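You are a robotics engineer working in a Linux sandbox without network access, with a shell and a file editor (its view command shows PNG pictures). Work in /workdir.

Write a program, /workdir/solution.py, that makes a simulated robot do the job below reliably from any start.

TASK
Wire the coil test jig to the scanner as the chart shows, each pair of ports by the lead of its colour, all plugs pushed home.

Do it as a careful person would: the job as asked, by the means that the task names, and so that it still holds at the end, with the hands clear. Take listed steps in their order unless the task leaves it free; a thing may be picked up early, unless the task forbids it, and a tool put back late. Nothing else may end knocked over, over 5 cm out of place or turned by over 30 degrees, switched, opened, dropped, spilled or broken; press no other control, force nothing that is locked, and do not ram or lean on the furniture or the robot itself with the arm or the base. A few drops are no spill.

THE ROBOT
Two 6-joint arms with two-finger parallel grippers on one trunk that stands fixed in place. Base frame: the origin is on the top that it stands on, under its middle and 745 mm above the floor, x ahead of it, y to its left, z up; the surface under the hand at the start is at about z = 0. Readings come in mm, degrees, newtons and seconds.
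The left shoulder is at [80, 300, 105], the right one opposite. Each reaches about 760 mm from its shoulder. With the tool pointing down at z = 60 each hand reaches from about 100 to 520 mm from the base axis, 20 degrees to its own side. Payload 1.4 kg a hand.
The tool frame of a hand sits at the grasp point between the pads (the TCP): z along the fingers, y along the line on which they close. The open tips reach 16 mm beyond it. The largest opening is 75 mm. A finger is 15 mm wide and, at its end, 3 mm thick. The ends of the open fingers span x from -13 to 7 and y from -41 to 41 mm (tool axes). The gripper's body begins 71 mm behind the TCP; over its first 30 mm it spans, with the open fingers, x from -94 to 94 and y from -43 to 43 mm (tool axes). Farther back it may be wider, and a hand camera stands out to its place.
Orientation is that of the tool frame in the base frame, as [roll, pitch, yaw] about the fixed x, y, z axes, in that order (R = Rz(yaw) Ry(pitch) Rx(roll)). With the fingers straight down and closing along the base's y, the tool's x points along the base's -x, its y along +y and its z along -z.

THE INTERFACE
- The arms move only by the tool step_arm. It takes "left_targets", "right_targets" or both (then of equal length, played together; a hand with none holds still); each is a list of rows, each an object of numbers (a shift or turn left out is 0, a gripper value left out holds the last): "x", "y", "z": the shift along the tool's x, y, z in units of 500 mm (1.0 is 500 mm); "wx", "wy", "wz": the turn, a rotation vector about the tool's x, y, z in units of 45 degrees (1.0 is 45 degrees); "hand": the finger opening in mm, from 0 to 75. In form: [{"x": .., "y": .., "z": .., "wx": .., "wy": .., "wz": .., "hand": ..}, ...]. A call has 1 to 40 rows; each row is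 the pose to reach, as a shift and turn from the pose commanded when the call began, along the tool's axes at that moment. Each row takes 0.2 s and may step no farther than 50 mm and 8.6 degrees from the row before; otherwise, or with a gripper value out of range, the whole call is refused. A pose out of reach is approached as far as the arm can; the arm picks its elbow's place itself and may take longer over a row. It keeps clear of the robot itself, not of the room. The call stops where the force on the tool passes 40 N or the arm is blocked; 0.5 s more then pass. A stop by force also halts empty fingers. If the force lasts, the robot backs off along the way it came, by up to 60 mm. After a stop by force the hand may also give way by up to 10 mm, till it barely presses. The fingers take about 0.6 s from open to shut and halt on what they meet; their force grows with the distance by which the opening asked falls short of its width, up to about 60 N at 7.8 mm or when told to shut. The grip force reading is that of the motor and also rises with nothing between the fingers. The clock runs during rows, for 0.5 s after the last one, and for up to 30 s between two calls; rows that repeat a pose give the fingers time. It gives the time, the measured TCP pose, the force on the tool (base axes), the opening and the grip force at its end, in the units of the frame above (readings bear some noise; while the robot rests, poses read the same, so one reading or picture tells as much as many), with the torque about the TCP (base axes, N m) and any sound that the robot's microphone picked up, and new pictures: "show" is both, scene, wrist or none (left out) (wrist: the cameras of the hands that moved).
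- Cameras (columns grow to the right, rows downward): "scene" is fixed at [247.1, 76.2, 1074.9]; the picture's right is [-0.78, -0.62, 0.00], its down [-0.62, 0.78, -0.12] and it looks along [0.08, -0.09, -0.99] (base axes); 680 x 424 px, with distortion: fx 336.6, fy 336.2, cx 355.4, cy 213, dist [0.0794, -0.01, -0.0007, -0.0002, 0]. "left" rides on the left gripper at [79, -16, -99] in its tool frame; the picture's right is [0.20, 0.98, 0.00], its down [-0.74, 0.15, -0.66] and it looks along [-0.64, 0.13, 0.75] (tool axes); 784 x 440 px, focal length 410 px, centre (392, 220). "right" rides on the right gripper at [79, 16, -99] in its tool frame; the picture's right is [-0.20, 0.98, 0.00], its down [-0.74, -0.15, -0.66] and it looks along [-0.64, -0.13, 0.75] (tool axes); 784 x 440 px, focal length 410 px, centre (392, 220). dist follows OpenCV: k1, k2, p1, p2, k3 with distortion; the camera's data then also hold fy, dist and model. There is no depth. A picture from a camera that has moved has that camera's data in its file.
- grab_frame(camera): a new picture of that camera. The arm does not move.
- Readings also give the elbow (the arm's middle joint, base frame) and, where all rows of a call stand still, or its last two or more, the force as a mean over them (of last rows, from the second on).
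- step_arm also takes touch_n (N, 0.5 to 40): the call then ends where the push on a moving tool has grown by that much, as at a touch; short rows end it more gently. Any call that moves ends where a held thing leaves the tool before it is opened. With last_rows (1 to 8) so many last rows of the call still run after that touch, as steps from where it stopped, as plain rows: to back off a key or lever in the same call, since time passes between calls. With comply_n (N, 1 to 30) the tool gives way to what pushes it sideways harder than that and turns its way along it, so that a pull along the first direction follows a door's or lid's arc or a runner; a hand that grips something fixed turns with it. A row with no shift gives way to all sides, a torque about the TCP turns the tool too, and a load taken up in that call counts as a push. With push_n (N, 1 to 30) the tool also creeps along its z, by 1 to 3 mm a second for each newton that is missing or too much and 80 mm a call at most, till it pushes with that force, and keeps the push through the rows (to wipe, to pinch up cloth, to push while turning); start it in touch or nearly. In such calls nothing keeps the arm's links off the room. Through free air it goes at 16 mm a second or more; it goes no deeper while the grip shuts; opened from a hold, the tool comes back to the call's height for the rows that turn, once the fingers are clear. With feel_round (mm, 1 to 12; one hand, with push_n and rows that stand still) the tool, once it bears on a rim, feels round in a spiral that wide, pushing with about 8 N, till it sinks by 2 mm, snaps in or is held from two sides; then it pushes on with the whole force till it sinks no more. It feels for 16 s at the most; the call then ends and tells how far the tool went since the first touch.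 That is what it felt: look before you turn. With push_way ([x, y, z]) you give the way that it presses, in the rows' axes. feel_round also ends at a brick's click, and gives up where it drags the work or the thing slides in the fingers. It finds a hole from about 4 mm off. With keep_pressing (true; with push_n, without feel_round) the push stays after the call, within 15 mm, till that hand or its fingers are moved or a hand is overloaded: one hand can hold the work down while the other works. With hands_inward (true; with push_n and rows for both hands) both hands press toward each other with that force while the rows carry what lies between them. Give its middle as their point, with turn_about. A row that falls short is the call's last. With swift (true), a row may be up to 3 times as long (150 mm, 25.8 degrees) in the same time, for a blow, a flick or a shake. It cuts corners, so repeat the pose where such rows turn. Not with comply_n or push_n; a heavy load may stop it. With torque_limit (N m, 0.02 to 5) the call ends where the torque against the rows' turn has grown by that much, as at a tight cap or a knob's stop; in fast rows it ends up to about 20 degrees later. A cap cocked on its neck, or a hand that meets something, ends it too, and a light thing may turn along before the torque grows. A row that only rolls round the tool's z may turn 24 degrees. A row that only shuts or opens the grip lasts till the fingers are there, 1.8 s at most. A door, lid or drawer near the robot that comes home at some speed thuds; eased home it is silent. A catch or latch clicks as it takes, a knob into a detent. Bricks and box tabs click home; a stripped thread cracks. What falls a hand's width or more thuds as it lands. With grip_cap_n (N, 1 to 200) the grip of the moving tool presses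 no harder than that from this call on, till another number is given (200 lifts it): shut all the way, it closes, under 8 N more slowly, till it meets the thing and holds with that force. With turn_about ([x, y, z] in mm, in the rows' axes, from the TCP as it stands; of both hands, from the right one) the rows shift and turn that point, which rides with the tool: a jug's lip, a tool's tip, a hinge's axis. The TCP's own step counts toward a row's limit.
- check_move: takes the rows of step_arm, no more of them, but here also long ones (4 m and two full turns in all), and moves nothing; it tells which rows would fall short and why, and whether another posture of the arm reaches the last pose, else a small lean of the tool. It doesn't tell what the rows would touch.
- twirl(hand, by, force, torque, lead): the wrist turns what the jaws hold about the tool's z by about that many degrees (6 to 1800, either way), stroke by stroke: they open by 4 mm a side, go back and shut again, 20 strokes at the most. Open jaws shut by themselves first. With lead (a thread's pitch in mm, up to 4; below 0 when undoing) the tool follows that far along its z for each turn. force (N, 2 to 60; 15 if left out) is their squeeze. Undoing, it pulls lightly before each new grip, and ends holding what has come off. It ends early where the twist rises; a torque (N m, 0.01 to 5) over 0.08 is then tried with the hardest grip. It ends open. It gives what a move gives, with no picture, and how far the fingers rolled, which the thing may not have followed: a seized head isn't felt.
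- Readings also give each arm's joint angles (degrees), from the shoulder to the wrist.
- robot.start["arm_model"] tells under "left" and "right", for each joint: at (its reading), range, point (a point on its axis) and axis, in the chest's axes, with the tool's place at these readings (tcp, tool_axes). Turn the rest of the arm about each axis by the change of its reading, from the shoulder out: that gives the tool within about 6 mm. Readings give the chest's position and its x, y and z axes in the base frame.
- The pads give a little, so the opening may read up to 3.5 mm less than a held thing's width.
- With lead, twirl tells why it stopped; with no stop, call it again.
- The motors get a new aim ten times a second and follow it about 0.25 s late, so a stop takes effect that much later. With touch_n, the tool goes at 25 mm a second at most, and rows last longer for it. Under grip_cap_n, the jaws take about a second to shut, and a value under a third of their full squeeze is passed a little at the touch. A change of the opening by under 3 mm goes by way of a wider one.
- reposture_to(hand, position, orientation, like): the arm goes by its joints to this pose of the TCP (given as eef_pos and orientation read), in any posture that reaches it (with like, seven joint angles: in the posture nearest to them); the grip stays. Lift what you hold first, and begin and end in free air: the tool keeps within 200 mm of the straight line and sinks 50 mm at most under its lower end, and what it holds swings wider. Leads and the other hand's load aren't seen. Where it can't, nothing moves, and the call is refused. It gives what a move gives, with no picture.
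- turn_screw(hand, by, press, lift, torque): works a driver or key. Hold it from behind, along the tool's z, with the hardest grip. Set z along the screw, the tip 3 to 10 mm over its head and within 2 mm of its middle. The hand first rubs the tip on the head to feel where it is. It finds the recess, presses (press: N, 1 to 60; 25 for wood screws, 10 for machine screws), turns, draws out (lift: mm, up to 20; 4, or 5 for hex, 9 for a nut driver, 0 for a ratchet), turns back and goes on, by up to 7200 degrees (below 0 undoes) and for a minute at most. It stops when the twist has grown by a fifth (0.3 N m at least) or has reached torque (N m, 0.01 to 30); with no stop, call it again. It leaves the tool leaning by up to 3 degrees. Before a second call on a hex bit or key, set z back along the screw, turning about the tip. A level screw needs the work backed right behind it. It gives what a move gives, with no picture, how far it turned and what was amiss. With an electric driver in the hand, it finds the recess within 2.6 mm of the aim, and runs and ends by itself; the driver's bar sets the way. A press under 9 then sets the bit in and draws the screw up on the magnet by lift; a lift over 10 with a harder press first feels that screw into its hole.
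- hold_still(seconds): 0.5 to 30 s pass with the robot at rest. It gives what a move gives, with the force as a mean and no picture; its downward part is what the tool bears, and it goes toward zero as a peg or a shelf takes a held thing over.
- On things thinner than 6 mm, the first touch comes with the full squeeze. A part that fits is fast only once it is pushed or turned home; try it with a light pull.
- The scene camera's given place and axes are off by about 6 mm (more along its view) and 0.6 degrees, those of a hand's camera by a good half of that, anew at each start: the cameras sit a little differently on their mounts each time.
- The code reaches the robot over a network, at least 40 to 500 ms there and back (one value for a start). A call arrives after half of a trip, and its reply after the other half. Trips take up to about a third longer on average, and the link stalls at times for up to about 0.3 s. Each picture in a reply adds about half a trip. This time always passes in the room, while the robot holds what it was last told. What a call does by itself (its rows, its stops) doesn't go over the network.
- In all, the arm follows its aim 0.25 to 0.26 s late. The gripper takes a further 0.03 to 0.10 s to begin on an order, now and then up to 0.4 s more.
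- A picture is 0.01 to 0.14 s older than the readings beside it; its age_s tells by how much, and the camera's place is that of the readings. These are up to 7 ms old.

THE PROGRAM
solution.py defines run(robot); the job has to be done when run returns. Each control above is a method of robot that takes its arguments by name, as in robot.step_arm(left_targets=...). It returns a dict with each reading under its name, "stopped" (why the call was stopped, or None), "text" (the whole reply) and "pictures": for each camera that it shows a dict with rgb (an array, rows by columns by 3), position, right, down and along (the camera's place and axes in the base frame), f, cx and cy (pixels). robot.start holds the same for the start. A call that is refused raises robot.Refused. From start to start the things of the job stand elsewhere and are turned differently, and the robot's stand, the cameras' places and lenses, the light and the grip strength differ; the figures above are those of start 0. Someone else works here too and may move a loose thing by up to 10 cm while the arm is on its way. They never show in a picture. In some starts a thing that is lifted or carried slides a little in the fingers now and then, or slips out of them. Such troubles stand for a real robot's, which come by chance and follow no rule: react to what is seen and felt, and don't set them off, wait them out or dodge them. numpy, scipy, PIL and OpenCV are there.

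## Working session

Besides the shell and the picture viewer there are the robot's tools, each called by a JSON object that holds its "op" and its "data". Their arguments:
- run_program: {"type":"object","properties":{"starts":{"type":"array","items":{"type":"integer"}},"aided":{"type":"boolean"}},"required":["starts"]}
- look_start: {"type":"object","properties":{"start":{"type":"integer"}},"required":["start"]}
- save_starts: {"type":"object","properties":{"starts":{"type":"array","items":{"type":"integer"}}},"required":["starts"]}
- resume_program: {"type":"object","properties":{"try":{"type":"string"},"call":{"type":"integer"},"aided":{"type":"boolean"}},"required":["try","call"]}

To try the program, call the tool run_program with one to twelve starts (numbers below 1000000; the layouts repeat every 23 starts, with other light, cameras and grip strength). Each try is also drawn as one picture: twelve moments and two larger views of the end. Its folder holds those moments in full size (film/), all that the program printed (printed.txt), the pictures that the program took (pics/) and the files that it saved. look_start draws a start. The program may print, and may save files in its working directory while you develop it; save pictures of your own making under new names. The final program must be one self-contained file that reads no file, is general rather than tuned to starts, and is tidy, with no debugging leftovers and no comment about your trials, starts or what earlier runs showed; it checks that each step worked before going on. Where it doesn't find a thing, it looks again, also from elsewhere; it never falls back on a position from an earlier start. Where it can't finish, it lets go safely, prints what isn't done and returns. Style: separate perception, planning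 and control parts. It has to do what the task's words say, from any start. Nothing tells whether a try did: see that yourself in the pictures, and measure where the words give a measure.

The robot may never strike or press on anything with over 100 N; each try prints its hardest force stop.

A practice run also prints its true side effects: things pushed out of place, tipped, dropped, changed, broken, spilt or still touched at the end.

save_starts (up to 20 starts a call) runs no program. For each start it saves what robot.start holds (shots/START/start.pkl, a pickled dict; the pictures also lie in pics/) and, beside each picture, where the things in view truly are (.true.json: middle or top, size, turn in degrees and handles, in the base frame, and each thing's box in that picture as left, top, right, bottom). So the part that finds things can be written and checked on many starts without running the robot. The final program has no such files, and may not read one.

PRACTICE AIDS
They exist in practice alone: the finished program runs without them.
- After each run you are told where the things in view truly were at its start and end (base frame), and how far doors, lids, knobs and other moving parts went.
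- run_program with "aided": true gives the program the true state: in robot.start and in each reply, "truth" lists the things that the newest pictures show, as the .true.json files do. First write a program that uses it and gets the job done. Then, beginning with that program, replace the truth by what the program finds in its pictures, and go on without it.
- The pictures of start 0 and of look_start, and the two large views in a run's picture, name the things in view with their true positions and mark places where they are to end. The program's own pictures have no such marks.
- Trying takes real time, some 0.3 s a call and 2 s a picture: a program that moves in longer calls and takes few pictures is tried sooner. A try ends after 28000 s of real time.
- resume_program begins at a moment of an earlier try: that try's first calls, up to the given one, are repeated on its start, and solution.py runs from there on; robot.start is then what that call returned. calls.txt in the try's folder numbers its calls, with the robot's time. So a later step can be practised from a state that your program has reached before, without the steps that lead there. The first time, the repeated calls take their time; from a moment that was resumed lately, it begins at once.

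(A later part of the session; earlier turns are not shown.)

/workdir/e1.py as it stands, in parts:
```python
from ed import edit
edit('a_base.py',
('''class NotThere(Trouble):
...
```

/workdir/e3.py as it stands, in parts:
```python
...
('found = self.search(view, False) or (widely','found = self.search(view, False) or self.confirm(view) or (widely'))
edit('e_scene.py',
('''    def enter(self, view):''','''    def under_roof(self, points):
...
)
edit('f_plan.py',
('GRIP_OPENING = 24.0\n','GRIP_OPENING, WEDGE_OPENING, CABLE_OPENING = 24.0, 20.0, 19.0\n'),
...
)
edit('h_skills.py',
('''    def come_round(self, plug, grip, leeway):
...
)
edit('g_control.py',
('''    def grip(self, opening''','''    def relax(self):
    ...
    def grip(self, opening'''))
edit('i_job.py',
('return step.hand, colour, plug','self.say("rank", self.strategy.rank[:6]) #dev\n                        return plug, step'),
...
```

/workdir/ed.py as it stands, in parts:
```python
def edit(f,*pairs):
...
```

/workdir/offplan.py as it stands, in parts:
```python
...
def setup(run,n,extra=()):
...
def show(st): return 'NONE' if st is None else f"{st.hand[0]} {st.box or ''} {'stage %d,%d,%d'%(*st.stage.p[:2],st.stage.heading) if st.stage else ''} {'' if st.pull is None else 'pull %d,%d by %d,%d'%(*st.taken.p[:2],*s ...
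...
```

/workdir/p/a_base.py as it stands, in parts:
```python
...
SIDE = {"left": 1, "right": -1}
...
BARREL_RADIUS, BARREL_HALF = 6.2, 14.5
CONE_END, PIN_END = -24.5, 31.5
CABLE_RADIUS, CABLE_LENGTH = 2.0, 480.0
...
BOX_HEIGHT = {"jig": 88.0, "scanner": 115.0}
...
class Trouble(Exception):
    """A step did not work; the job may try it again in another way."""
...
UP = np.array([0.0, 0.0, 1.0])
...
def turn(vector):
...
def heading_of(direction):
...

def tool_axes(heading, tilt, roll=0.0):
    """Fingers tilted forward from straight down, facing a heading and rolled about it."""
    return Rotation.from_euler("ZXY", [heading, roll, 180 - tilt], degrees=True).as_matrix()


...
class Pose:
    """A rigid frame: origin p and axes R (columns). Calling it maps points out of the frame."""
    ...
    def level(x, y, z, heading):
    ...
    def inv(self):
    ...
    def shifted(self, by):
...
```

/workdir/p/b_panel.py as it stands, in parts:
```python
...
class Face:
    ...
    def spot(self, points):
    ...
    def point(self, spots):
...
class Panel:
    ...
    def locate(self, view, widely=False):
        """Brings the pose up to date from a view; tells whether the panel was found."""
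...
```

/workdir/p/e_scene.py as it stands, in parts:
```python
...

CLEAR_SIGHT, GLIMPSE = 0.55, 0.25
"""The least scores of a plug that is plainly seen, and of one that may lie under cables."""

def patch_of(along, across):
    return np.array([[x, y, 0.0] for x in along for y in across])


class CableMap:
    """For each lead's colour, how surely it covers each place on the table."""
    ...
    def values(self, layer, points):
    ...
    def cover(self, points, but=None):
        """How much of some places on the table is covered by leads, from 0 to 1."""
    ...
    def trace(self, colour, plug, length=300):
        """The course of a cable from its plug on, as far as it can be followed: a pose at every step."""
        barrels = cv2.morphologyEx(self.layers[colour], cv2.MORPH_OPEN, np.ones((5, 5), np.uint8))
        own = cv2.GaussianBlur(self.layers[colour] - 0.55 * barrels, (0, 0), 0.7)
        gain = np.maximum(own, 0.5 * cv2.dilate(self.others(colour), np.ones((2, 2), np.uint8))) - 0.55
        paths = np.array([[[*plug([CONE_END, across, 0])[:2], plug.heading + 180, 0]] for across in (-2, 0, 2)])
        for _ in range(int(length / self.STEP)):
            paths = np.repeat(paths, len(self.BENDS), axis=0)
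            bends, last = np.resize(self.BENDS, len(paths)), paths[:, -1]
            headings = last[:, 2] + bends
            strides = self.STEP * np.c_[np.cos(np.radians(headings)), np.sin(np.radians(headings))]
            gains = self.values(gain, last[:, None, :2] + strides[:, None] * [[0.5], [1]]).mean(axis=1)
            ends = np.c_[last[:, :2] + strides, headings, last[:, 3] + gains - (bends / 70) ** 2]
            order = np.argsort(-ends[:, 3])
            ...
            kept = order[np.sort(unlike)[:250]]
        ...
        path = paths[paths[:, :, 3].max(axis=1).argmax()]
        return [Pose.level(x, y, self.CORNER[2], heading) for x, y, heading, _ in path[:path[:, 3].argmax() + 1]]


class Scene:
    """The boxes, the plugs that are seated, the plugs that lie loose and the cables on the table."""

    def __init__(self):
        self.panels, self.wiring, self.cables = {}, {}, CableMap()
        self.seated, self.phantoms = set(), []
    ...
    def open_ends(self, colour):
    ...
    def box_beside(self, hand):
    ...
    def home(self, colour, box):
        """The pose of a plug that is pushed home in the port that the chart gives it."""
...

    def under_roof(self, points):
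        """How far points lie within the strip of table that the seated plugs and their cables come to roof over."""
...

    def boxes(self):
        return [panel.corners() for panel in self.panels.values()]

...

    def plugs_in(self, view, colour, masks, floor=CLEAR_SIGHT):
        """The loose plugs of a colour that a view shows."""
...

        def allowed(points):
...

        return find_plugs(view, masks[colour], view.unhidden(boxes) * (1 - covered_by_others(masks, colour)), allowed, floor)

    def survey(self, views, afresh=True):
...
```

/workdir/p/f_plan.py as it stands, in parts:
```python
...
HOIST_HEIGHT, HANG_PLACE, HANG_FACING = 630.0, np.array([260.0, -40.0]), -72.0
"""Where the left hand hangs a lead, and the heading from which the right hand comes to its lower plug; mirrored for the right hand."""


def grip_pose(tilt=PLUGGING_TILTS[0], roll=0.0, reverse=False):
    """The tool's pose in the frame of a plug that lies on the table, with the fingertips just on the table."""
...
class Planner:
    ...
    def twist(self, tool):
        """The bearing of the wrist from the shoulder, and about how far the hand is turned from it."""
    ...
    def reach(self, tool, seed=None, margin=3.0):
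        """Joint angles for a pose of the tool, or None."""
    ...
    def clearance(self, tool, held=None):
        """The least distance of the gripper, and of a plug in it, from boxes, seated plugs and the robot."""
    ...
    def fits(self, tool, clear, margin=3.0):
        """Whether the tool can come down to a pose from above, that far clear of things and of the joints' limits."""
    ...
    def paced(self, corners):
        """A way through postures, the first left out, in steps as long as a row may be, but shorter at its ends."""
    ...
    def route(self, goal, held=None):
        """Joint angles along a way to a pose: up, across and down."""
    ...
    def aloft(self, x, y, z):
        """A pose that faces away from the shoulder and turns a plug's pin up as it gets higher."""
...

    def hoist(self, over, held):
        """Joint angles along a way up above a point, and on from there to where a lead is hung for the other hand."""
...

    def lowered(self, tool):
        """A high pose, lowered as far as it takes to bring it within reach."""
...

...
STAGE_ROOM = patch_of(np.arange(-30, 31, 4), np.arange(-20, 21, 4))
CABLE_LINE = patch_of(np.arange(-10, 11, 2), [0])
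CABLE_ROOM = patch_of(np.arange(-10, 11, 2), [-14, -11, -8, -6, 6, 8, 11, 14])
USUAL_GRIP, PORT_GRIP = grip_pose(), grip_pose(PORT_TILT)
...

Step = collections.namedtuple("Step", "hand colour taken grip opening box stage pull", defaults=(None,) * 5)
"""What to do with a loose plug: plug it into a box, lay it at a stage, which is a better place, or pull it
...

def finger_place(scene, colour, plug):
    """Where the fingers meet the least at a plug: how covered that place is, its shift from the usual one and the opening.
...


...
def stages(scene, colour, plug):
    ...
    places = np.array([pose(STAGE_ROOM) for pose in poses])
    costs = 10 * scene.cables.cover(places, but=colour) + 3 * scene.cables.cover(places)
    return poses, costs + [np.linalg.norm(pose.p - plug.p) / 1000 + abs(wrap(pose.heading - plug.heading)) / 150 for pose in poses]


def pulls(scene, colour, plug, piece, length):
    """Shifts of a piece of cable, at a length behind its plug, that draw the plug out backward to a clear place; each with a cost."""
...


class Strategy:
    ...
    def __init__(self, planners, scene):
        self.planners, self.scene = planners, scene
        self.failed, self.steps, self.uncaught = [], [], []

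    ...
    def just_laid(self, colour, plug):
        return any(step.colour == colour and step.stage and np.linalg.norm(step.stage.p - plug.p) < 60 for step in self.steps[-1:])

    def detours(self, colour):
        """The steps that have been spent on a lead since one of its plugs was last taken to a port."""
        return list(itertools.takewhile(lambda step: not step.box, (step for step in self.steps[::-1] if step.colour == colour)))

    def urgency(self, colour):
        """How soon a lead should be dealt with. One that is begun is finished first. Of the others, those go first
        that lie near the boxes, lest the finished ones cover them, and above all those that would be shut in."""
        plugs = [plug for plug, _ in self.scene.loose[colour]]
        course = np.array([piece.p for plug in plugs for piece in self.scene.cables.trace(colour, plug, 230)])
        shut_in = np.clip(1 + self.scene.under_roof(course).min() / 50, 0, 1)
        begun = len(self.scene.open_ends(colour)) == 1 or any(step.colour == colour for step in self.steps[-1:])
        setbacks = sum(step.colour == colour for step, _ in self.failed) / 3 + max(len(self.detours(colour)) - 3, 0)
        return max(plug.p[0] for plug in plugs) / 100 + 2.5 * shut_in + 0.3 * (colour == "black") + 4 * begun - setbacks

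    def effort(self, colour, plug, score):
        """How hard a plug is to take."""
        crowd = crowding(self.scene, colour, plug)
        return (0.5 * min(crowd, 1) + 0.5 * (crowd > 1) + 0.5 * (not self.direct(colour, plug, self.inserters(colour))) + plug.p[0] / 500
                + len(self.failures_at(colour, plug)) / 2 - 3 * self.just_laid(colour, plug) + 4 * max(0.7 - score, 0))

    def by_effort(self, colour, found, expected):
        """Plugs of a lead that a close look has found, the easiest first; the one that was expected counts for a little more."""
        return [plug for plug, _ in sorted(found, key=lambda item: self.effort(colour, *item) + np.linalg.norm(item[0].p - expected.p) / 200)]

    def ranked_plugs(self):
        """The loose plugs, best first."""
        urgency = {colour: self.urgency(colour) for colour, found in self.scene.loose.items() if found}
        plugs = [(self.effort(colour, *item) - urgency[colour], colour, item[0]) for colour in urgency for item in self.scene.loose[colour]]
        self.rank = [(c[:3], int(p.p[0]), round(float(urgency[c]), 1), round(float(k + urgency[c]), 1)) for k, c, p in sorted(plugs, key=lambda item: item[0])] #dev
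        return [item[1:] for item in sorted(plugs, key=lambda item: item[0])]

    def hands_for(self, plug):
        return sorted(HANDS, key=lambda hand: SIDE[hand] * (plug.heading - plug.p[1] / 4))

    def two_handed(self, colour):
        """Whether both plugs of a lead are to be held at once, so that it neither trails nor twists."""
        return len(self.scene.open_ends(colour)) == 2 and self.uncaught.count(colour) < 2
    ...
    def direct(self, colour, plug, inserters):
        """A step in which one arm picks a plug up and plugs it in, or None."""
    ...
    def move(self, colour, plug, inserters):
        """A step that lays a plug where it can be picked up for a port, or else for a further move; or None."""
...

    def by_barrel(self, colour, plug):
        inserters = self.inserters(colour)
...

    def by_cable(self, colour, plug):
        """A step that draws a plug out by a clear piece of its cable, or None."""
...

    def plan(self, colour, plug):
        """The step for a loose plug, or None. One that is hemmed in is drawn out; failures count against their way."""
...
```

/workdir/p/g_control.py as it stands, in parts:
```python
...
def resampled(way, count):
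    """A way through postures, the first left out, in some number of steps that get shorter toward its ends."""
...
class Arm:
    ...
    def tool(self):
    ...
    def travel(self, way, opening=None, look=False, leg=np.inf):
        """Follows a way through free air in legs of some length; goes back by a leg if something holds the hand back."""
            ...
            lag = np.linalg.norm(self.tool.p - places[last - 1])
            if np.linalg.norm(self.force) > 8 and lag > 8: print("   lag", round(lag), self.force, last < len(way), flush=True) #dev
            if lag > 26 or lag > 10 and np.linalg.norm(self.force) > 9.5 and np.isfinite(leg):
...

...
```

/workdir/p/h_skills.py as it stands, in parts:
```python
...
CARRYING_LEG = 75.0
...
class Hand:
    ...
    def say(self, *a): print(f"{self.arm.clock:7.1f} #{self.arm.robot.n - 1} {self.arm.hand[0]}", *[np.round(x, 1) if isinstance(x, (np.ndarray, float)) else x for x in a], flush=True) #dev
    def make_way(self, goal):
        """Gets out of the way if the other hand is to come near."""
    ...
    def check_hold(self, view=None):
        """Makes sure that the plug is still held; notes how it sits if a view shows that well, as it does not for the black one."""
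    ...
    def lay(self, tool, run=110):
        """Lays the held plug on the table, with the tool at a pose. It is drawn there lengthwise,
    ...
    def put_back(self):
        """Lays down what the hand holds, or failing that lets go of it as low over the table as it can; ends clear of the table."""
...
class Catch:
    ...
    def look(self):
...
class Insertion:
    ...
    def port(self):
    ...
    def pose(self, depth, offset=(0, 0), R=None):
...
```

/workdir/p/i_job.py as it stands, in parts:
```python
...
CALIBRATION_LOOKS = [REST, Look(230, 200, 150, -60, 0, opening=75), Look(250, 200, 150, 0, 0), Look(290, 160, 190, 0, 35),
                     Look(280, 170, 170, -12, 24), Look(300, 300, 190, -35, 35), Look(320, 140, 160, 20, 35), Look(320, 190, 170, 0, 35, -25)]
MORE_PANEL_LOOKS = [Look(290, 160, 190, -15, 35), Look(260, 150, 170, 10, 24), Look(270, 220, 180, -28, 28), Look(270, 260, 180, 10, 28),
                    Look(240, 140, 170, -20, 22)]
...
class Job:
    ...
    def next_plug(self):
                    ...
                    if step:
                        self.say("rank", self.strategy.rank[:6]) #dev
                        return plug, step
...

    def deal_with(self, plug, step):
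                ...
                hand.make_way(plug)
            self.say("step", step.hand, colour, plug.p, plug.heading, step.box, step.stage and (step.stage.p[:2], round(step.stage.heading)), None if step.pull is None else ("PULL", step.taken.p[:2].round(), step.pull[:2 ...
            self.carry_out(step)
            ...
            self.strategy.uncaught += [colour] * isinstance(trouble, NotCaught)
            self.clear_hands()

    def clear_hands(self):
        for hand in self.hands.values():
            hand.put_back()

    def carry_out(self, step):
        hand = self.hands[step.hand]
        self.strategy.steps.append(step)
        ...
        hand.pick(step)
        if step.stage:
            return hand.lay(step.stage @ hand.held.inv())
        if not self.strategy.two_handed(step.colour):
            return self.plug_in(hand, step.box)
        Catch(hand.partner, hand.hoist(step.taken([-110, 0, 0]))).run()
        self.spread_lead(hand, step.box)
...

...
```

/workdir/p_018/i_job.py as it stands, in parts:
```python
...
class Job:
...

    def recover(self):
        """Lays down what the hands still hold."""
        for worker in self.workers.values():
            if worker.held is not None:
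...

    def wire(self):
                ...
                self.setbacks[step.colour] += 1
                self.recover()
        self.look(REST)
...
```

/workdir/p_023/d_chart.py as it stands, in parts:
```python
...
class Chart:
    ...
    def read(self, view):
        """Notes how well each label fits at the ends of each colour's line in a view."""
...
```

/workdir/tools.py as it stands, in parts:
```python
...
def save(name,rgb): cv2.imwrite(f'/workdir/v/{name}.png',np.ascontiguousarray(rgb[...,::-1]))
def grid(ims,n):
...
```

View /workdir/v/a.png

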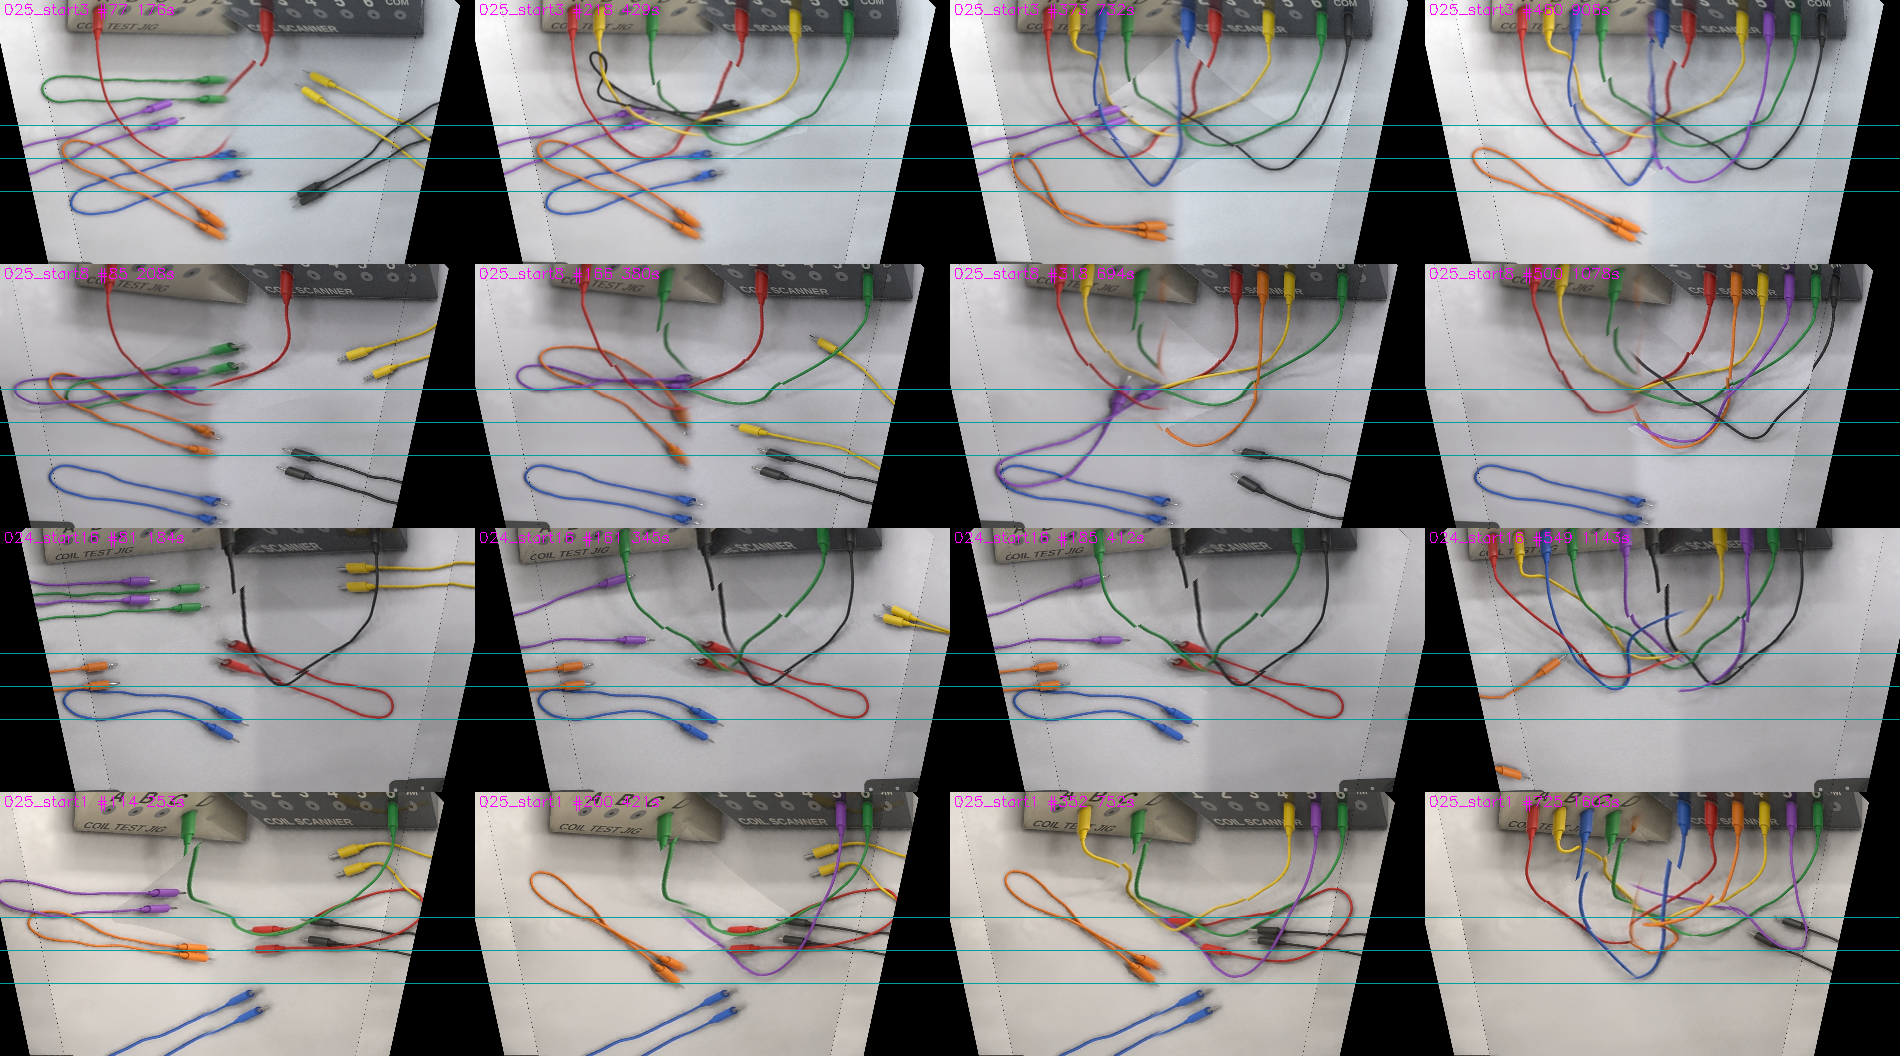

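```bash
cd /workdir && export OMP_NUM_THREADS=1 && cp -r p p_025 && cat ed.py && cat > x8.py <<'E'
from offplan import *
sc,S,V=setup('025_start3',0); pl=S.planners['left']
ys=range(420,-301,-40)
for z in (630,470,310,230):
    print('z',z,'   y',' '.join('%4d'%y for y in ys))
    for x in (300,260,220,190,160,130,100):
        print('       x',x,' '.join('   #' if pl.reach(pl.aloft(x,y,z),margin=1.5) is not None and pl.clearance(pl.aloft(x,y,z))>15 else '   .' for y in ys))
print('pick headings')
for x in (300,260,220,190,160,140,120):
    row=[]
    for y in range(360,-281,-60):
        hs=[h for h in range(-150,151,15) if pl.fits(Pose.level(x,y,6.2,h)@USUAL_GRIP,15,7)]
        row.append('%4d:%-4d'%(hs[0],hs[-1]) if hs else '    -    ')
    print(x,' '.join(row))
print(list(range(360,-281,-60)))
E
python x8.py
```

```text
def edit(f,*pairs):
    s=open('/workdir/p/'+f).read()
    for a,b in pairs:
        if isinstance(a,tuple):
            i=s.index(a[0]); j=s.index(a[1],i) if a[1] else len(s); s=s[:i]+b+s[j:]
        else:
            assert s.count(a)==1,(a,s.count(a)); s=s.replace(a,b)
    open('/workdir/p/'+f,'w').write(s)
z 630    y  420  380  340  300  260  220  180  140  100   60   20  -20  -60 -100 -140 -180 -220 -260 -300
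       x 300    #    #    #    #    #    #    #    #    #    #    #    #    #    #    #    #    .    .    .
       x 260    #    #    #    #    #    #    #    #    #    #    #    #    #    #    #    #    .    .    .
       x 220    #    #    #    #    #    #    #    #    #    #    #    #    #    #    #    #    #    .    .
       x 190    #    .    .    .    .    .    #    #    #    #    #    #    #    #    #    #    #    .    .
       x 160    .    .    .    .    .    .    .    #    #    #    #    #    #    #    #    #    #    .    .
       x 130    .    .    .    .    .    .    .    #    #    #    #    #    #    #    #    #    #    .    .
       x 100    .    .    .    .    .    .    .    #    #    #    #    #    .    .    .    .    .    .    .
z 470    y  420  380  340  300  260  220  180  140  100   60   20  -20  -60 -100 -140 -180 -220 -260 -300
       x 300    #    #    #    #    #    #    #    #    #    #    #    #    #    #    #    #    #    .    .
       x 260    #    #    #    #    #    #    #    #    #    #    #    #    #    #    #    #    #    .    .
       x 220    #    #    .    .    .    #    #    #    #    #    #    #    #    #    #    #    #    .    .
       x 190    #    .    .    .    .    .    #    #    #    #    #    #    #    #    #    #    #    .    .
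       x 160    .    .    .    .    .    .    .    #    #    #    #    #    #    #    #    #    #    .    .
       x 130    .    .    .    .    .    .    .    #    #    #    #    #    #    #    #    #    #    .    .
       x 100    .    .    .    .    .    .    .    .    #    #    #    #    .    .    .    .    .    .    .
z 310    y  420  380  340  300  260  220  180  140  100   60   20  -20  -60 -100 -140 -180 -220 -260 -300
       x 300    #    #    #    #    #    #    #    #    #    #    #    #    #    #    #    #    #    .    .
       x 260    #    #    #    #    #    #    #    #    #    #    #    #    #    #    #    #    #    .    .
       x 220    #    #    #    #    #    #    #    #    #    #    #    #    #    #    #    #    #    .    .
       x 190    #    #    #    #    #    #    #    #    #    #    #    #    #    #    #    #    #    .    .
       x 160    #    #    .    .    .    #    #    #    #    #    #    #    #    #    #    #    #    .    .
       x 130    #    .    .    .    .    .    #    #    #    #    #    #    #    #    #    #    #    .    .
       x 100    #    .    .    .    .    .    #    #    #    #    #    #    .    .    .    .    .    .    .
z 230    y  420  380  340  300  260  220  180  140  100   60   20  -20  -60 -100 -140 -180 -220 -260 -300
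       x 300    #    #    #    #    #    #    #    #    #    #    #    #    #    #    #    #    #    .    .
       x 260    #    #    #    #    #    #    #    #    #    #    #    #    #    #    #    #    #    .    .
       x 220    #    #    #    #    #    #    #    #    #    #    #    #    #    #    #    #    #    .    .
       x 190    #    .    .    .    .    .    #    #    #    #    #    #    #    #    #    #    #    .    .
       x 160    .    #    #    .    #    #    .    #    #    #    #    #    #    #    #    #    #    .    .
       x 130    .    #    .    .    .    #    .    #    #    #    #    #    #    #    #    #    #    .    .
       x 100    #    .    .    .    .    .    #    #    #    #    #    .    .    .    .    .    .    .    .
pick headings
300  -60:90    -75:75    -90:60   -105:45   -120:45   -120:45   -135:30   -120:30   -120:15   -120:0    -105:-75 
260  -60:90    -75:75    -90:60   -105:45   -120:30   -135:30   -135:30   -150:30   -150:15   -135:0    -105:-75 
220  -45:90    -60:60    -90:45   -105:30   -120:30   -135:30   -150:15   -150:15   -150:-15  -150:-30  -105:-75 
190     -         -         -     -105:30   -120:0    -135:-15  -150:-45  -150:-60  -150:-60  -150:-45  -105:-75 
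160     -         -         -     -105:15   -135:0    -150:-15  -150:-45  -150:-60  -150:-75  -150:-75  -105:-75 
140     -         -         -         -     -135:0    -150:-30  -150:-45  -150:-75  -150:-75  -150:-90      -    
120     -         -         -         -     -135:0    -150:-30  -150:-75  -150:-75  -150:-90  -150:-90      -    
[360, 300, 240, 180, 120, 60, 0, -60, -120, -180, -240]
```

```bash
cd /workdir && export OMP_NUM_THREADS=1 && diff -rq p p_025; python - <<'E'
from ed import edit
edit('a_base.py',
('''def tool_axes(heading''','''def gap_to_line(points, start, end):
    """How far points on the table are from straight lines between two places; all three broadcast."""
    line, offsets = end[..., :2] - start[..., :2], points[..., :2] - start[..., :2]
    shares = np.sum(offsets * line, axis=-1, keepdims=True) / (np.sum(line ** 2, axis=-1, keepdims=True) + 1e-9)
    return np.linalg.norm(offsets - np.clip(shares, 0, 1) * line, axis=-1)


def tool_axes(heading'''))
edit('e_scene.py',
(('CLEAR_SIGHT, GLIMPSE','def patch_of'),'''CLEAR_SIGHT = 0.55
"""The least score of a plug that is plainly seen."""


'''),
(('    def under_roof','    def boxes'),'''    def in_bight(self, colour, points):
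        """Which points lie within the bight that a lead makes on the table once it is plugged in."""
        one, other = (self.home(colour, box)([BARREL_HALF, 0, 0]) for box in BOX_HEIGHT)
        half_span = np.linalg.norm(one - other) / 2
        depth = np.sqrt(max((CABLE_LENGTH / 2) ** 2 - half_span ** 2, 0))
        local = Pose.level(*(one + other) / 2, heading_of(one - other)).inv()(points)[..., :2]
        return np.sum(np.abs(local / [half_span + 25, depth + 35]) ** 3, axis=-1) < 1

    def in_other_bights(self, colour, points):
        return np.any([self.in_bight(other, points) for other in self.wiring if other != colour], axis=0)

'''),
('masks, floor=CLEAR_SIGHT):','masks):'),
('allowed, floor)\n','allowed, CLEAR_SIGHT)\n'),
('''path[:path[:, 3].argmax() + 1]]
''','''path[:path[:, 3].argmax() + 1]]

    def crossings(self, colour, course):
        """How many other cables lie over the course of a cable."""
        points = np.array([piece(patch_of((-2, -1, 0, 1, 2), (-1.5, 0, 1.5))) for piece in course]).reshape(-1, 3, 3)
        hidden = self.values(self.others(colour), points).mean(axis=1) - self.values(self.layers[colour], points).max(axis=1) > 0.35
        return np.count_nonzero(np.diff(np.nonzero(hidden)[0], prepend=-99) > 6)
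'''))
edit('f_plan.py',
(('    def hoist(self, over','    def lowered'),'''    def postures(self, poses):
        corners = [self.reach(pose, margin=1.5) for pose in poses]
        return None if any(q is None for q in corners) else corners

    def hoist(self, over, place, held):
        """Joint angles along a way up above a point, and on from there, with the lead hanging, to above a place."""
        side = SIDE[self.arm.hand]
        y = np.clip(side * over[1], -60, 260)
        foot = np.array([np.clip(over[0], np.interp(y, (130, 200), (180, 230)), 350), side * y])
        top = np.array([min(foot[0], 300), side * min(y, 220)])
        heights = (200, 300, 400, 480, 560, HOIST_HEIGHT)
        poses = [self.aloft(*point, z) for point, z in zip(np.linspace(foot, top, len(heights)), heights)]
        corners = self.postures(poses + [self.aloft(*point, HOIST_HEIGHT) for point in np.linspace(top, place[:2], 4)[1:]])
        if corners is None:
            raise Trouble("the lead cannot be hoisted")
        return self.route(poses[0], held) + self.paced(corners[:len(heights)]), corners[len(heights):]

    def lowering(self, touchdown, stage):
        """Joint angles along a way down from above a place, which lays a hanging lead out toward a stage; or None."""
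        heights = (550, 470, 390, 310, 230)
        poses = [self.aloft(*point[:2], z) for point, z in zip(np.linspace(touchdown, stage(LAYING_BEND), len(heights)), heights)]
        return self.postures([self.aloft(*touchdown[:2], HOIST_HEIGHT)] + poses) if min(map(self.clearance, poses)) > 15 else None

'''),
('''mirrored for the right hand."""
''','''mirrored for the right hand."""
LAYING_BEND = np.array([-180.0, 0.0, 0.0])
"""The place behind its upper plug from which a lead that is laid out runs straight."""
'''),
('CABLE_LINE = patch_of','PICK_ROOM = patch_of(np.arange(-110, 31, 20), [0])\nCABLE_LINE = patch_of'),
(('Step = collections','def finger_place'),'''Step = collections.namedtuple("Step", "hand colour taken grip opening box stage touchdown pull", defaults=(None,) * 6)
"""What to do with a loose plug: plug it into a box, lay it at a stage, which is a better place, or pull it
along by its cable. With a touchdown, the whole lead is lifted and laid out from there to the stage.
Taken is the pose of the plug or of the piece of cable, and grip the tool's pose on that."""


'''),
('''    costs = 10 * scene.cables.cover(places, but=colour) + 3 * scene.cables.cover(places)
''','''    costs = 10 * scene.cables.cover(places, but=colour) + 3 * scene.cables.cover(places)
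    costs += 2 * np.any([scene.in_bight(other, places) for other, _ in scene.seated if other != colour] + [places[..., 2] < 0], axis=(0, 2))
'''),
('def pulls(scene','''def parking_places(scene, colour, planner):
    """Ways for an arm to lay a lead out clear of the bights of the others, best first: stages, each with a touchdown."""
    poses = [Pose.level(x, y, BARREL_RADIUS, heading) for x in range(130, 341, 15) for y in range(-300, 301, 20) for heading in range(-120, 121, 15)]
    poses = [pose for pose in poses if abs(planner.twist(pose @ USUAL_GRIP)[1]) < 80]
    poses = list(itertools.compress(poses, ~scene.in_other_bights(colour, np.array([pose(PICK_ROOM) for pose in poses])).any(axis=1)))
    spots = patch_of((130, 160, 190, 220, 260, 300), range(-360, 361, 40))
    spots = spots[~scene.in_other_bights(colour, spots + [30, 0, 0])]
    spots = np.array([spot for spot in spots if planner.reach(planner.aloft(*spot[:2], 470)) is not None])
    ends, bends = (np.array([pose(point) for pose in poses])[:, None] for point in ([0, 0, 0], LAYING_BEND))
    shoulder, slack = planner.arm.model.chain.points[0], 330 - np.linalg.norm(spots - bends, axis=2)
    costs = (np.abs(slack) / 400 + np.maximum(50 - gap_to_line(ends, spots, bends), 0) / 15 + np.maximum(np.abs(bends[..., 1]) - 380, 0) / 20
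             + np.maximum(170 - gap_to_line(shoulder, spots, bends), 0) / 5 + np.maximum(125 - gap_to_line(np.zeros(2), spots, bends), 0) / 5)
    for plug in (plug.p for other, found in scene.loose.items() for plug, _ in found if other != colour):
        costs += np.maximum(40 - np.minimum(gap_to_line(plug, spots, bends), gap_to_line(plug, bends, ends)), 0) / 100
    totals = costs.min(axis=1) + 20 * scene.cables.cover(np.array([pose(STAGE_ROOM) for pose in poses]), but=colour)
    return [(poses[k], spots[costs[k].argmin()]) for k in np.argsort(totals)]


def pulls(scene'''),
('self.failed, self.steps, self.uncaught = [], [], []','self.failed, self.steps, self.uncaught, self.to_park = [], [], [], []'),
('step.colour == colour and step.stage and np.linalg','step.colour == colour and step.stage and step.touchdown is None and np.linalg'),
(('    def detours','    def effort'),'''    def detours(self, colour):
        """The steps that have been spent on a lead since it was last lifted whole or taken to a port."""
        own = (step for step in self.steps[::-1] if step.colour == colour)
        return list(itertools.takewhile(lambda step: not step.box and step.touchdown is None, own))

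    def may_park(self, colour):
        """Whether a lead may be put aside, as it may not once it is begun or after that was tried a few times."""
        parkings = sum(step.colour == colour and step.touchdown is not None for step in self.steps)
        return len(self.scene.open_ends(colour)) == 2 and parkings < 3 and len(self.detours(colour)) < 5

    def in_way_of(self, colour):
        """The leads to be put aside before a lead is plugged in, since it would cover their plugs or shut them in."""
        others = [other for other in self.scene.wiring if other != colour and self.may_park(other) and len(self.scene.open_ends(colour)) == 2]
        return [other for other in others if any(self.scene.in_bight(colour, plug(PICK_ROOM)).any() for plug, _ in self.scene.loose[other])]

    def reluctance(self, colour):
        """What speaks against dealing with a lead now: others that lie over it and failures with it. One that is begun goes first."""
        cables = self.scene.cables
        buried = sum(cables.crossings(colour, cables.trace(colour, plug, 240)) for plug, _ in self.scene.loose[colour])
        setbacks = sum(step.colour == colour for step, _ in self.failed) / 3 + max(len(self.detours(colour)) - 3, 0)
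        prepared = bool(self.detours(colour)) and self.steps[-1].colour == colour
        self.buried[colour[:3]] = int(buried) #dev
        return 0.35 * min(buried, 4) + setbacks - prepared - 6 * (len(self.scene.open_ends(colour)) == 1)

'''),
(('    def ranked_plugs','    def hands_for'),'''    def ranked_plugs(self):
        """The loose plugs, best first. Those in the way of the lead that is best plugged in next go ahead, to be put aside."""
        self.buried = {} #dev
        reluctance = {colour: self.reluctance(colour) for colour, found in self.scene.loose.items() if found}
        plugs = [(self.effort(colour, *item) + reluctance[colour], colour, item[0]) for colour in reluctance for item in self.scene.loose[colour]]
        plugs.sort(key=lambda item: item[0] + 3 * len(self.in_way_of(item[1])))
        self.to_park = self.in_way_of(plugs[0][1]) if plugs else []
        self.rank = [[c[:3] for c in self.to_park], self.buried, [(c[:3], int(p.p[0]), len(self.in_way_of(c)), round(float(k), 1)) for k, c, p in plugs[:6]]] #dev
        ahead = sorted((item for item in plugs if item[1] in self.to_park), key=lambda item: item[0])
        return [item[1:] for item in ahead + [item for item in plugs if item[1] not in self.to_park]]

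'''),
(('    def by_barrel','    def by_cable'),'''    def parking(self, step):
        """A step that lifts a lead and lays it out where no other one will cover it, or None."""
        planner = self.planners[step.hand]
        for stage, touchdown in parking_places(self.scene, step.colour, planner)[:300]:
            if planner.fits(stage @ step.grip, 15.0, 7.0) and planner.lowering(touchdown, stage):
                return step._replace(box=None, stage=stage, touchdown=touchdown)
        return None

    def by_barrel(self, colour, plug):
        inserters = self.inserters(colour)
        step = self.direct(colour, plug, inserters)
        if step and colour in self.to_park:
            return self.parking(step) or step
        return step or self.move(colour, plug, inserters)

'''))
edit('h_skills.py',
(('    def hoist(self, over','    def pull'),'''    def hoist(self, step, place):
        """Lifts a lead by the plug in the fingers until it hangs free, and takes it above a place."""
        up, across = self.planner.hoist(step.taken([-110, 0, 0]), place, self.held)
        self.partner.make_way(self.arm.tool)
        self.partner.make_way(Pose([*place[:2], 150]))
        self.arm.travel(up, leg=2 * CARRYING_LEG)
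        self.check_hold()
        self.say("hoisted", self.arm.tool.p, self.arm.force) #dev
        self.arm.travel(resampled([self.arm.q] + across, 21))
        self.check_hold()

    def hang(self, step):
        """Hangs a lead up for the other hand; gives where its lower plug should be."""
        side = SIDE[self.arm.hand]
        self.hoist(step, HANG_PLACE * [1, side])
        place = self.arm.tool(self.held([CONE_END, 0, 0])) - UP * (CABLE_LENGTH - CONE_END)
        return Pose(place, turn(UP * HANG_FACING * side) @ turn([0, 90, 0]))

    def lay_out(self, step):
        """Lifts a lead and lays it out from a step's touchdown to its stage."""
        self.hoist(step, step.touchdown)
        self.partner.make_way(step.stage)
        self.arm.travel(resampled(self.planner.lowering(step.touchdown, step.stage), 26))
        self.check_hold()
        self.lay(step.stage @ self.held.inv())

'''))
edit('g_control.py',
('if np.linalg.norm(self.force) > 8 and lag > 8: print("   lag", round(lag), self.force, last < len(way), flush=True) #dev','if lag > 9: print("   lag", round(lag), self.force, last < len(way), leg, flush=True) #dev'))
edit('i_job.py',
('''        if step.stage:
''','''        if step.touchdown is not None:
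            return hand.lay_out(step)
        if step.stage:
'''),
('hand.hoist(step.taken([-110, 0, 0]))','hand.hang(step)'),
('self.say("rank", self.strategy.rank[:6])','self.say("rank", *self.strategy.rank)'),
('None if step.pull is None else ("PULL"','None if step.touchdown is None else ("PARK", step.touchdown[:2]), None if step.pull is None else ("PULL"'),
('''            hand.put_back()
''','''            hand.put_back()
        for arm, view in zip(self.arms, self.look(PANEL_LOOK)):
            self.scene.panels[self.scene.box_beside(arm.hand)].locate(view, widely=True)
'''),
('MORE_PANEL_LOOKS = ','PANEL_LOOK = CALIBRATION_LOOKS[3]\nMORE_PANEL_LOOKS = '),
('''    def clear_hands(self):
''','''    def recover(self):
        """Empties the hands after a step that failed, and finds the boxes again, which may have been shifted."""
'''))
import re
s=open('p/i_job.py').read().replace('self.clear_hands()','self.recover()'); open('p/i_job.py','w').write(s)
E
cat > offpark.py <<'E'
"""offpark.py RUN:index ... : plays the parking plan on a survey, drawn"""
from offplan import *
ims=[]
for a in sys.argv[1:]:
    run,n=a.split(':'); sc,S,V=setup(run,int(n)); k=.66; yc=0
    im=gam(top(list(V.values()),k,yc,w=900,h=420),.8).copy(); f=lambda p:(int((yc+450-p[1])*k),int((490-p[0])*k))
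    g=patch_of(range(150,450,4),range(-450,450,4)); m=sc.in_other_bights(None,g).reshape(75,-1).astype(np.uint8)
    for p in g[(m-cv2.erode(m,np.ones((3,3),np.uint8))).ravel()>0]: cv2.circle(im,f(p),0,(0,170,170))
    t=time.time(); R=S.ranked_plugs(); print('==',a,'%.1fs'%(time.time()-t),*S.rank); done=set()
    for c,p in R:
        if c in S.to_park and c not in done:
            t=time.time(); st=S.plan(c,p); print('   ',c,p.p[:2].round(),round(p.heading),show(st),st and st.touchdown,'%.1fs'%(time.time()-t)); done.add(c)
            if st and st.touchdown is not None:
                col=dict(red=(255,0,0),green=(0,150,0),yellow=(200,200,0),blue=(0,0,255),purple=(160,0,200),orange=(255,128,0),black=(0,0,0))[c]
                pts=[st.stage([30,0,0]),st.stage(LAYING_BEND),st.touchdown]
                cv2.polylines(im,[np.array([f(q) for q in pts])],False,col,1); cv2.circle(im,f(st.stage.p),4,col,2)
                sc.cables.layers[c][:]=0; px=np.int32((np.array(pts)[:,:2]-CableMap.CORNER[:2])/1.5)
                cv2.polylines(sc.cables.layers[c],[px],False,1.,3); cv2.line(sc.cables.layers[c],*map(tuple,np.int32((st.stage([[-20,0,0],[20,0,0]])[:,:2]-CableMap.CORNER[:2])/1.5).tolist()),1.,8)
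                sc.loose[c]=[(st.stage,1.)]
    cv2.putText(im,a,(3,14),0,.5,(255,0,255),1); ims.append(im)
save('a',grid(ims,3))
E
python offpark.py 025_start1:0 025_start3:0 025_start8:0 025_start12:0 024_start16:0
```

```text
== 025_start1:0 1.3s ['red', 'yel', 'gre'] {'red': 2, 'ora': 1, 'yel': 1, 'gre': 0, 'blu': 0, 'pur': 1, 'bla': 2} [('bla', 293, 3, 1.4), ('bla', 265, 3, 1.7), ('blu', 154, 4, 0.4), ('blu', 179, 4, 0.4), ('red', 256, 4, 1.2), ('red', 281, 4, 1.3)]
    yellow [ 372. -219.] 109 r  stage 175,100,75  op 24.0 [ 300. -360.    0.] 0.6s
    red [256. -90.] 93 r  stage 130,180,89  op 24.0 [300. 160.   0.] 0.6s
    green [359. -20.] -108 r   pull 374,16 by -2,89 op 19.0 None 0.2s
== 025_start3:0 1.4s ['yel', 'blu', 'gre', 'pur'] {'red': 1, 'ora': 1, 'yel': 2, 'gre': 1, 'blu': 4, 'pur': 1, 'bla': 3} [('red', 375, 4, 1.1), ('gre', 339, 4, 1.2), ('gre', 367, 4, 1.3), ('yel', 367, 4, 1.4), ('bla', 193, 4, 1.4), ('bla', 218, 4, 1.5)]
    purple [302. 100.] -73 l  stage 130,-200,-105  op 24.0 [300. 280.   0.] 0.4s
    green [339.  26.] -90 l  stage 145,100,-119  op 24.0 [160. -80.   0.] 0.4s
    yellow [ 368. -145.] 65 r  stage 130,-40,29  op 24.0 [ 160. -120.    0.] 0.5s
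    blue [225.  -4.] -79 l  stage 175,-240,-89  op 24.0 [300. 240.   0.] 0.4s
== 025_start8:0 1.3s ['red', 'yel', 'gre'] {'red': 2, 'ora': 3, 'yel': 0, 'gre': 2, 'blu': 0, 'pur': 2, 'bla': 0} [('bla', 201, 3, 0.4), ('bla', 173, 3, 0.8), ('red', 287, 3, 1.3), ('red', 312, 3, 1.4), ('yel', 327, 3, 1.5), ('gre', 331, 3, 1.9)]
    red [ 287. -147.] 113 r  stage 235,200,45  op 24.0 [300. 160.   0.] 0.5s
    yellow [ 328. -262.] 112 r  stage 240,-100,75  op 24.0 None 0.2s
    green [331. -24.] -77 l  stage 175,-80,-89  op 24.0 [260. 360.   0.] 0.4s
== 025_start12:0 1.3s ['red', 'yel', 'blu'] {'red': 3, 'ora': 0, 'yel': 1, 'gre': 0, 'blu': 0, 'pur': 0, 'bla': 6} [('bla', 232, 3, 1.9), ('bla', 258, 3, 1.9), ('red', 349, 4, 1.9), ('red', 376, 4, 1.9), ('ora', 258, 5, 0.5), ('blu', 248, 5, 0.5)]
    blue [248. 175.] -66 l  stage 160,-60,-75  op 24.0 [ 300. -160.    0.] 0.4s
    yellow [371. -80.] 55 r  stage 160,140,105  op 24.0 [ 260. -360.    0.] 0.4s
    red [350. 110.] 83 r  stage 310,-200,-29  op 24.0 [ 300. -360.    0.] 0.4s
== 024_start16:0 1.4s ['red', 'yel', 'gre'] {'red': 0, 'ora': 0, 'yel': 0, 'gre': 1, 'blu': 0, 'pur': 0, 'bla': 0} [('bla', 350, 3, 0.7), ('bla', 373, 3, 0.7), ('blu', 184, 4, 0.4), ('blu', 206, 4, 0.5), ('gre', 368, 4, 1.2), ('gre', 396, 4, 1.3)]
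    red [307.  27.] 71 r  stage 310,-220,-29  op 24.0 [130. 200.   0.] 0.4s
    yellow [ 400. -157.] 89 r  stage 175,180,75  op 24.0 [ 300. -280.    0.] 0.4s
    green [368. 105.] -86 l  stage 190,-20,-59  op 24.0 [ 160. -160.    0.] 0.8s
```

View /workdir/v/a.png

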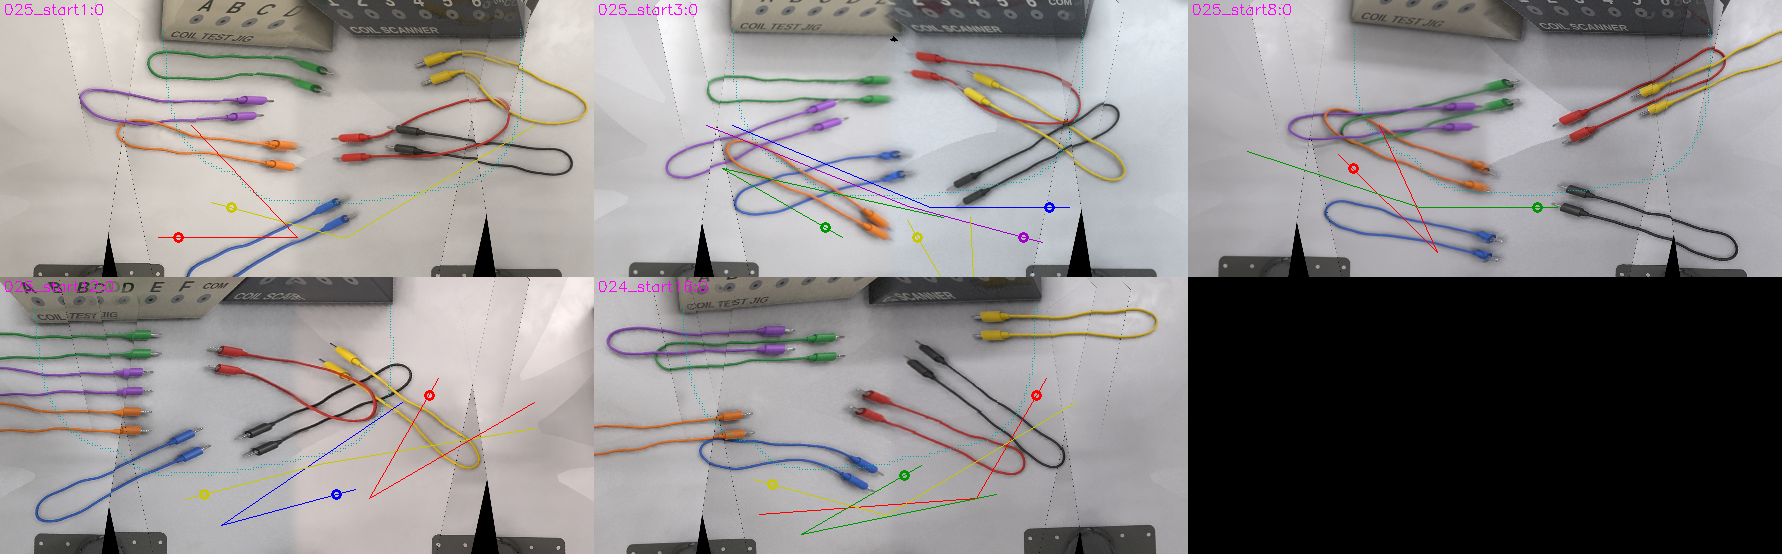

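```bash
cd /workdir && export OMP_NUM_THREADS=1 && python - <<'E'
from ed import edit
edit('f_plan.py',
('''    poses = [pose for pose in poses if abs(planner.twist(pose @ USUAL_GRIP)[1]) < 80]
''','''    poses = [pose for pose in poses if abs(planner.twist(pose @ USUAL_GRIP)[1]) < 80 and pose(LAYING_BEND)[0] > 100 and abs(pose(LAYING_BEND)[1]) < 390]
'''),
(''' / 15 + np.maximum(np.abs(bends[..., 1]) - 380, 0) / 20
''',''' / 15 + np.maximum(160 - ends[..., 0], 0) / 100
'''),
('''        plugs.sort(key=lambda item: item[0] + 3 * len(self.in_way_of(item[1])))
        self.to_park = self.in_way_of(plugs[0][1]) if plugs else []
''','''        in_way = {colour: self.in_way_of(colour) for colour in reluctance}
        plugs.sort(key=lambda item: item[0] + 3 * len(in_way[item[1]]) - 3 * any(item[1] in others for others in in_way.values()))
        self.to_park = in_way[plugs[0][1]] if plugs else []
'''))
E
python offpark.py 025_start1:0 025_start3:0 025_start8:0 025_start12:0 024_start16:0 | cut -c1-200; python build.py dev LIMIT=300; python lint.py
```

```text
== 025_start1:0 1.4s ['red', 'yel', 'gre'] {'red': 2, 'ora': 1, 'yel': 1, 'gre': 0, 'blu': 0, 'pur': 1, 'bla': 2} [('bla', 293, 3, 1.4), ('bla', 265, 3, 1.7), ('blu', 154, 4, 0.4), ('blu', 179, 4, 0.4
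    yellow [ 372. -219.] 109 r  stage 175,100,75  op 24.0 [ 300. -360.    0.] 0.5s
    red [256. -90.] 93 r  stage 205,200,89  op 24.0 [ 260. -360.    0.] 0.5s
    green [359. -20.] -108 r   pull 374,16 by -2,89 op 19.0 None 0.2s
== 025_start3:0 1.5s ['yel', 'blu', 'gre', 'pur'] {'red': 1, 'ora': 1, 'yel': 2, 'gre': 1, 'blu': 4, 'pur': 1, 'bla': 3} [('red', 375, 4, 1.1), ('gre', 339, 4, 1.2), ('gre', 367, 4, 1.3), ('yel', 367,
    purple [302. 100.] -73 l  stage 160,-100,-105  op 24.0 [300. 360.   0.] 0.4s
    green [339.  26.] -90 l  stage 310,260,45  op 24.0 [300. 360.   0.] 0.4s
    yellow [ 368. -145.] 65 r  stage 130,160,119  op 24.0 [ 300. -320.    0.] 0.5s
    blue [225.  -4.] -79 l   pull 171,166 by 132,69 op 19.0 None 0.2s
== 025_start8:0 1.4s ['red', 'yel', 'gre'] {'red': 2, 'ora': 3, 'yel': 0, 'gre': 2, 'blu': 0, 'pur': 2, 'bla': 0} [('bla', 201, 3, 0.4), ('bla', 173, 3, 0.8), ('red', 287, 3, 1.3), ('red', 312, 3, 1.4
    red [ 287. -147.] 113 r  stage 235,200,45  op 24.0 [300. 160.   0.] 0.4s
    yellow [ 328. -262.] 112 r  stage 240,-100,75  op 24.0 None 0.2s
    green [331. -24.] -77 l  stage 175,-80,-89  op 24.0 [260. 360.   0.] 0.4s
== 025_start12:0 1.3s ['red', 'yel', 'blu'] {'red': 3, 'ora': 0, 'yel': 1, 'gre': 0, 'blu': 0, 'pur': 0, 'bla': 6} [('bla', 232, 3, 1.9), ('bla', 258, 3, 1.9), ('red', 349, 4, 1.9), ('red', 376, 4, 1.
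    blue [248. 175.] -66 l  stage 160,-60,-75  op 24.0 [ 300. -160.    0.] 0.4s
    yellow [371. -80.] 55 r  stage 160,140,105  op 24.0 [ 260. -360.    0.] 0.3s
    red [350. 110.] 83 r  stage 310,-200,-29  op 24.0 [ 300. -360.    0.] 0.4s
== 024_start16:0 1.4s ['red', 'yel', 'gre'] {'red': 0, 'ora': 0, 'yel': 0, 'gre': 1, 'blu': 0, 'pur': 0, 'bla': 0} [('bla', 350, 3, 0.7), ('bla', 373, 3, 0.7), ('blu', 184, 4, 0.4), ('blu', 206, 4, 0.
    red [307.  27.] 71 r  stage 310,-220,-29  op 24.0 [130. 200.   0.] 0.4s
    yellow [ 400. -157.] 89 r  stage 175,180,75  op 24.0 [ 300. -280.    0.] 0.4s
    green [368. 105.] -86 l  stage 190,-40,-75  op 24.0 [ 130. -160.    0.] 0.8s
2297 lines
unknown attrs {'step_arm', 'reposture_to', 'hold_still', 'grab_frame', 'Refused'}
unused []
```

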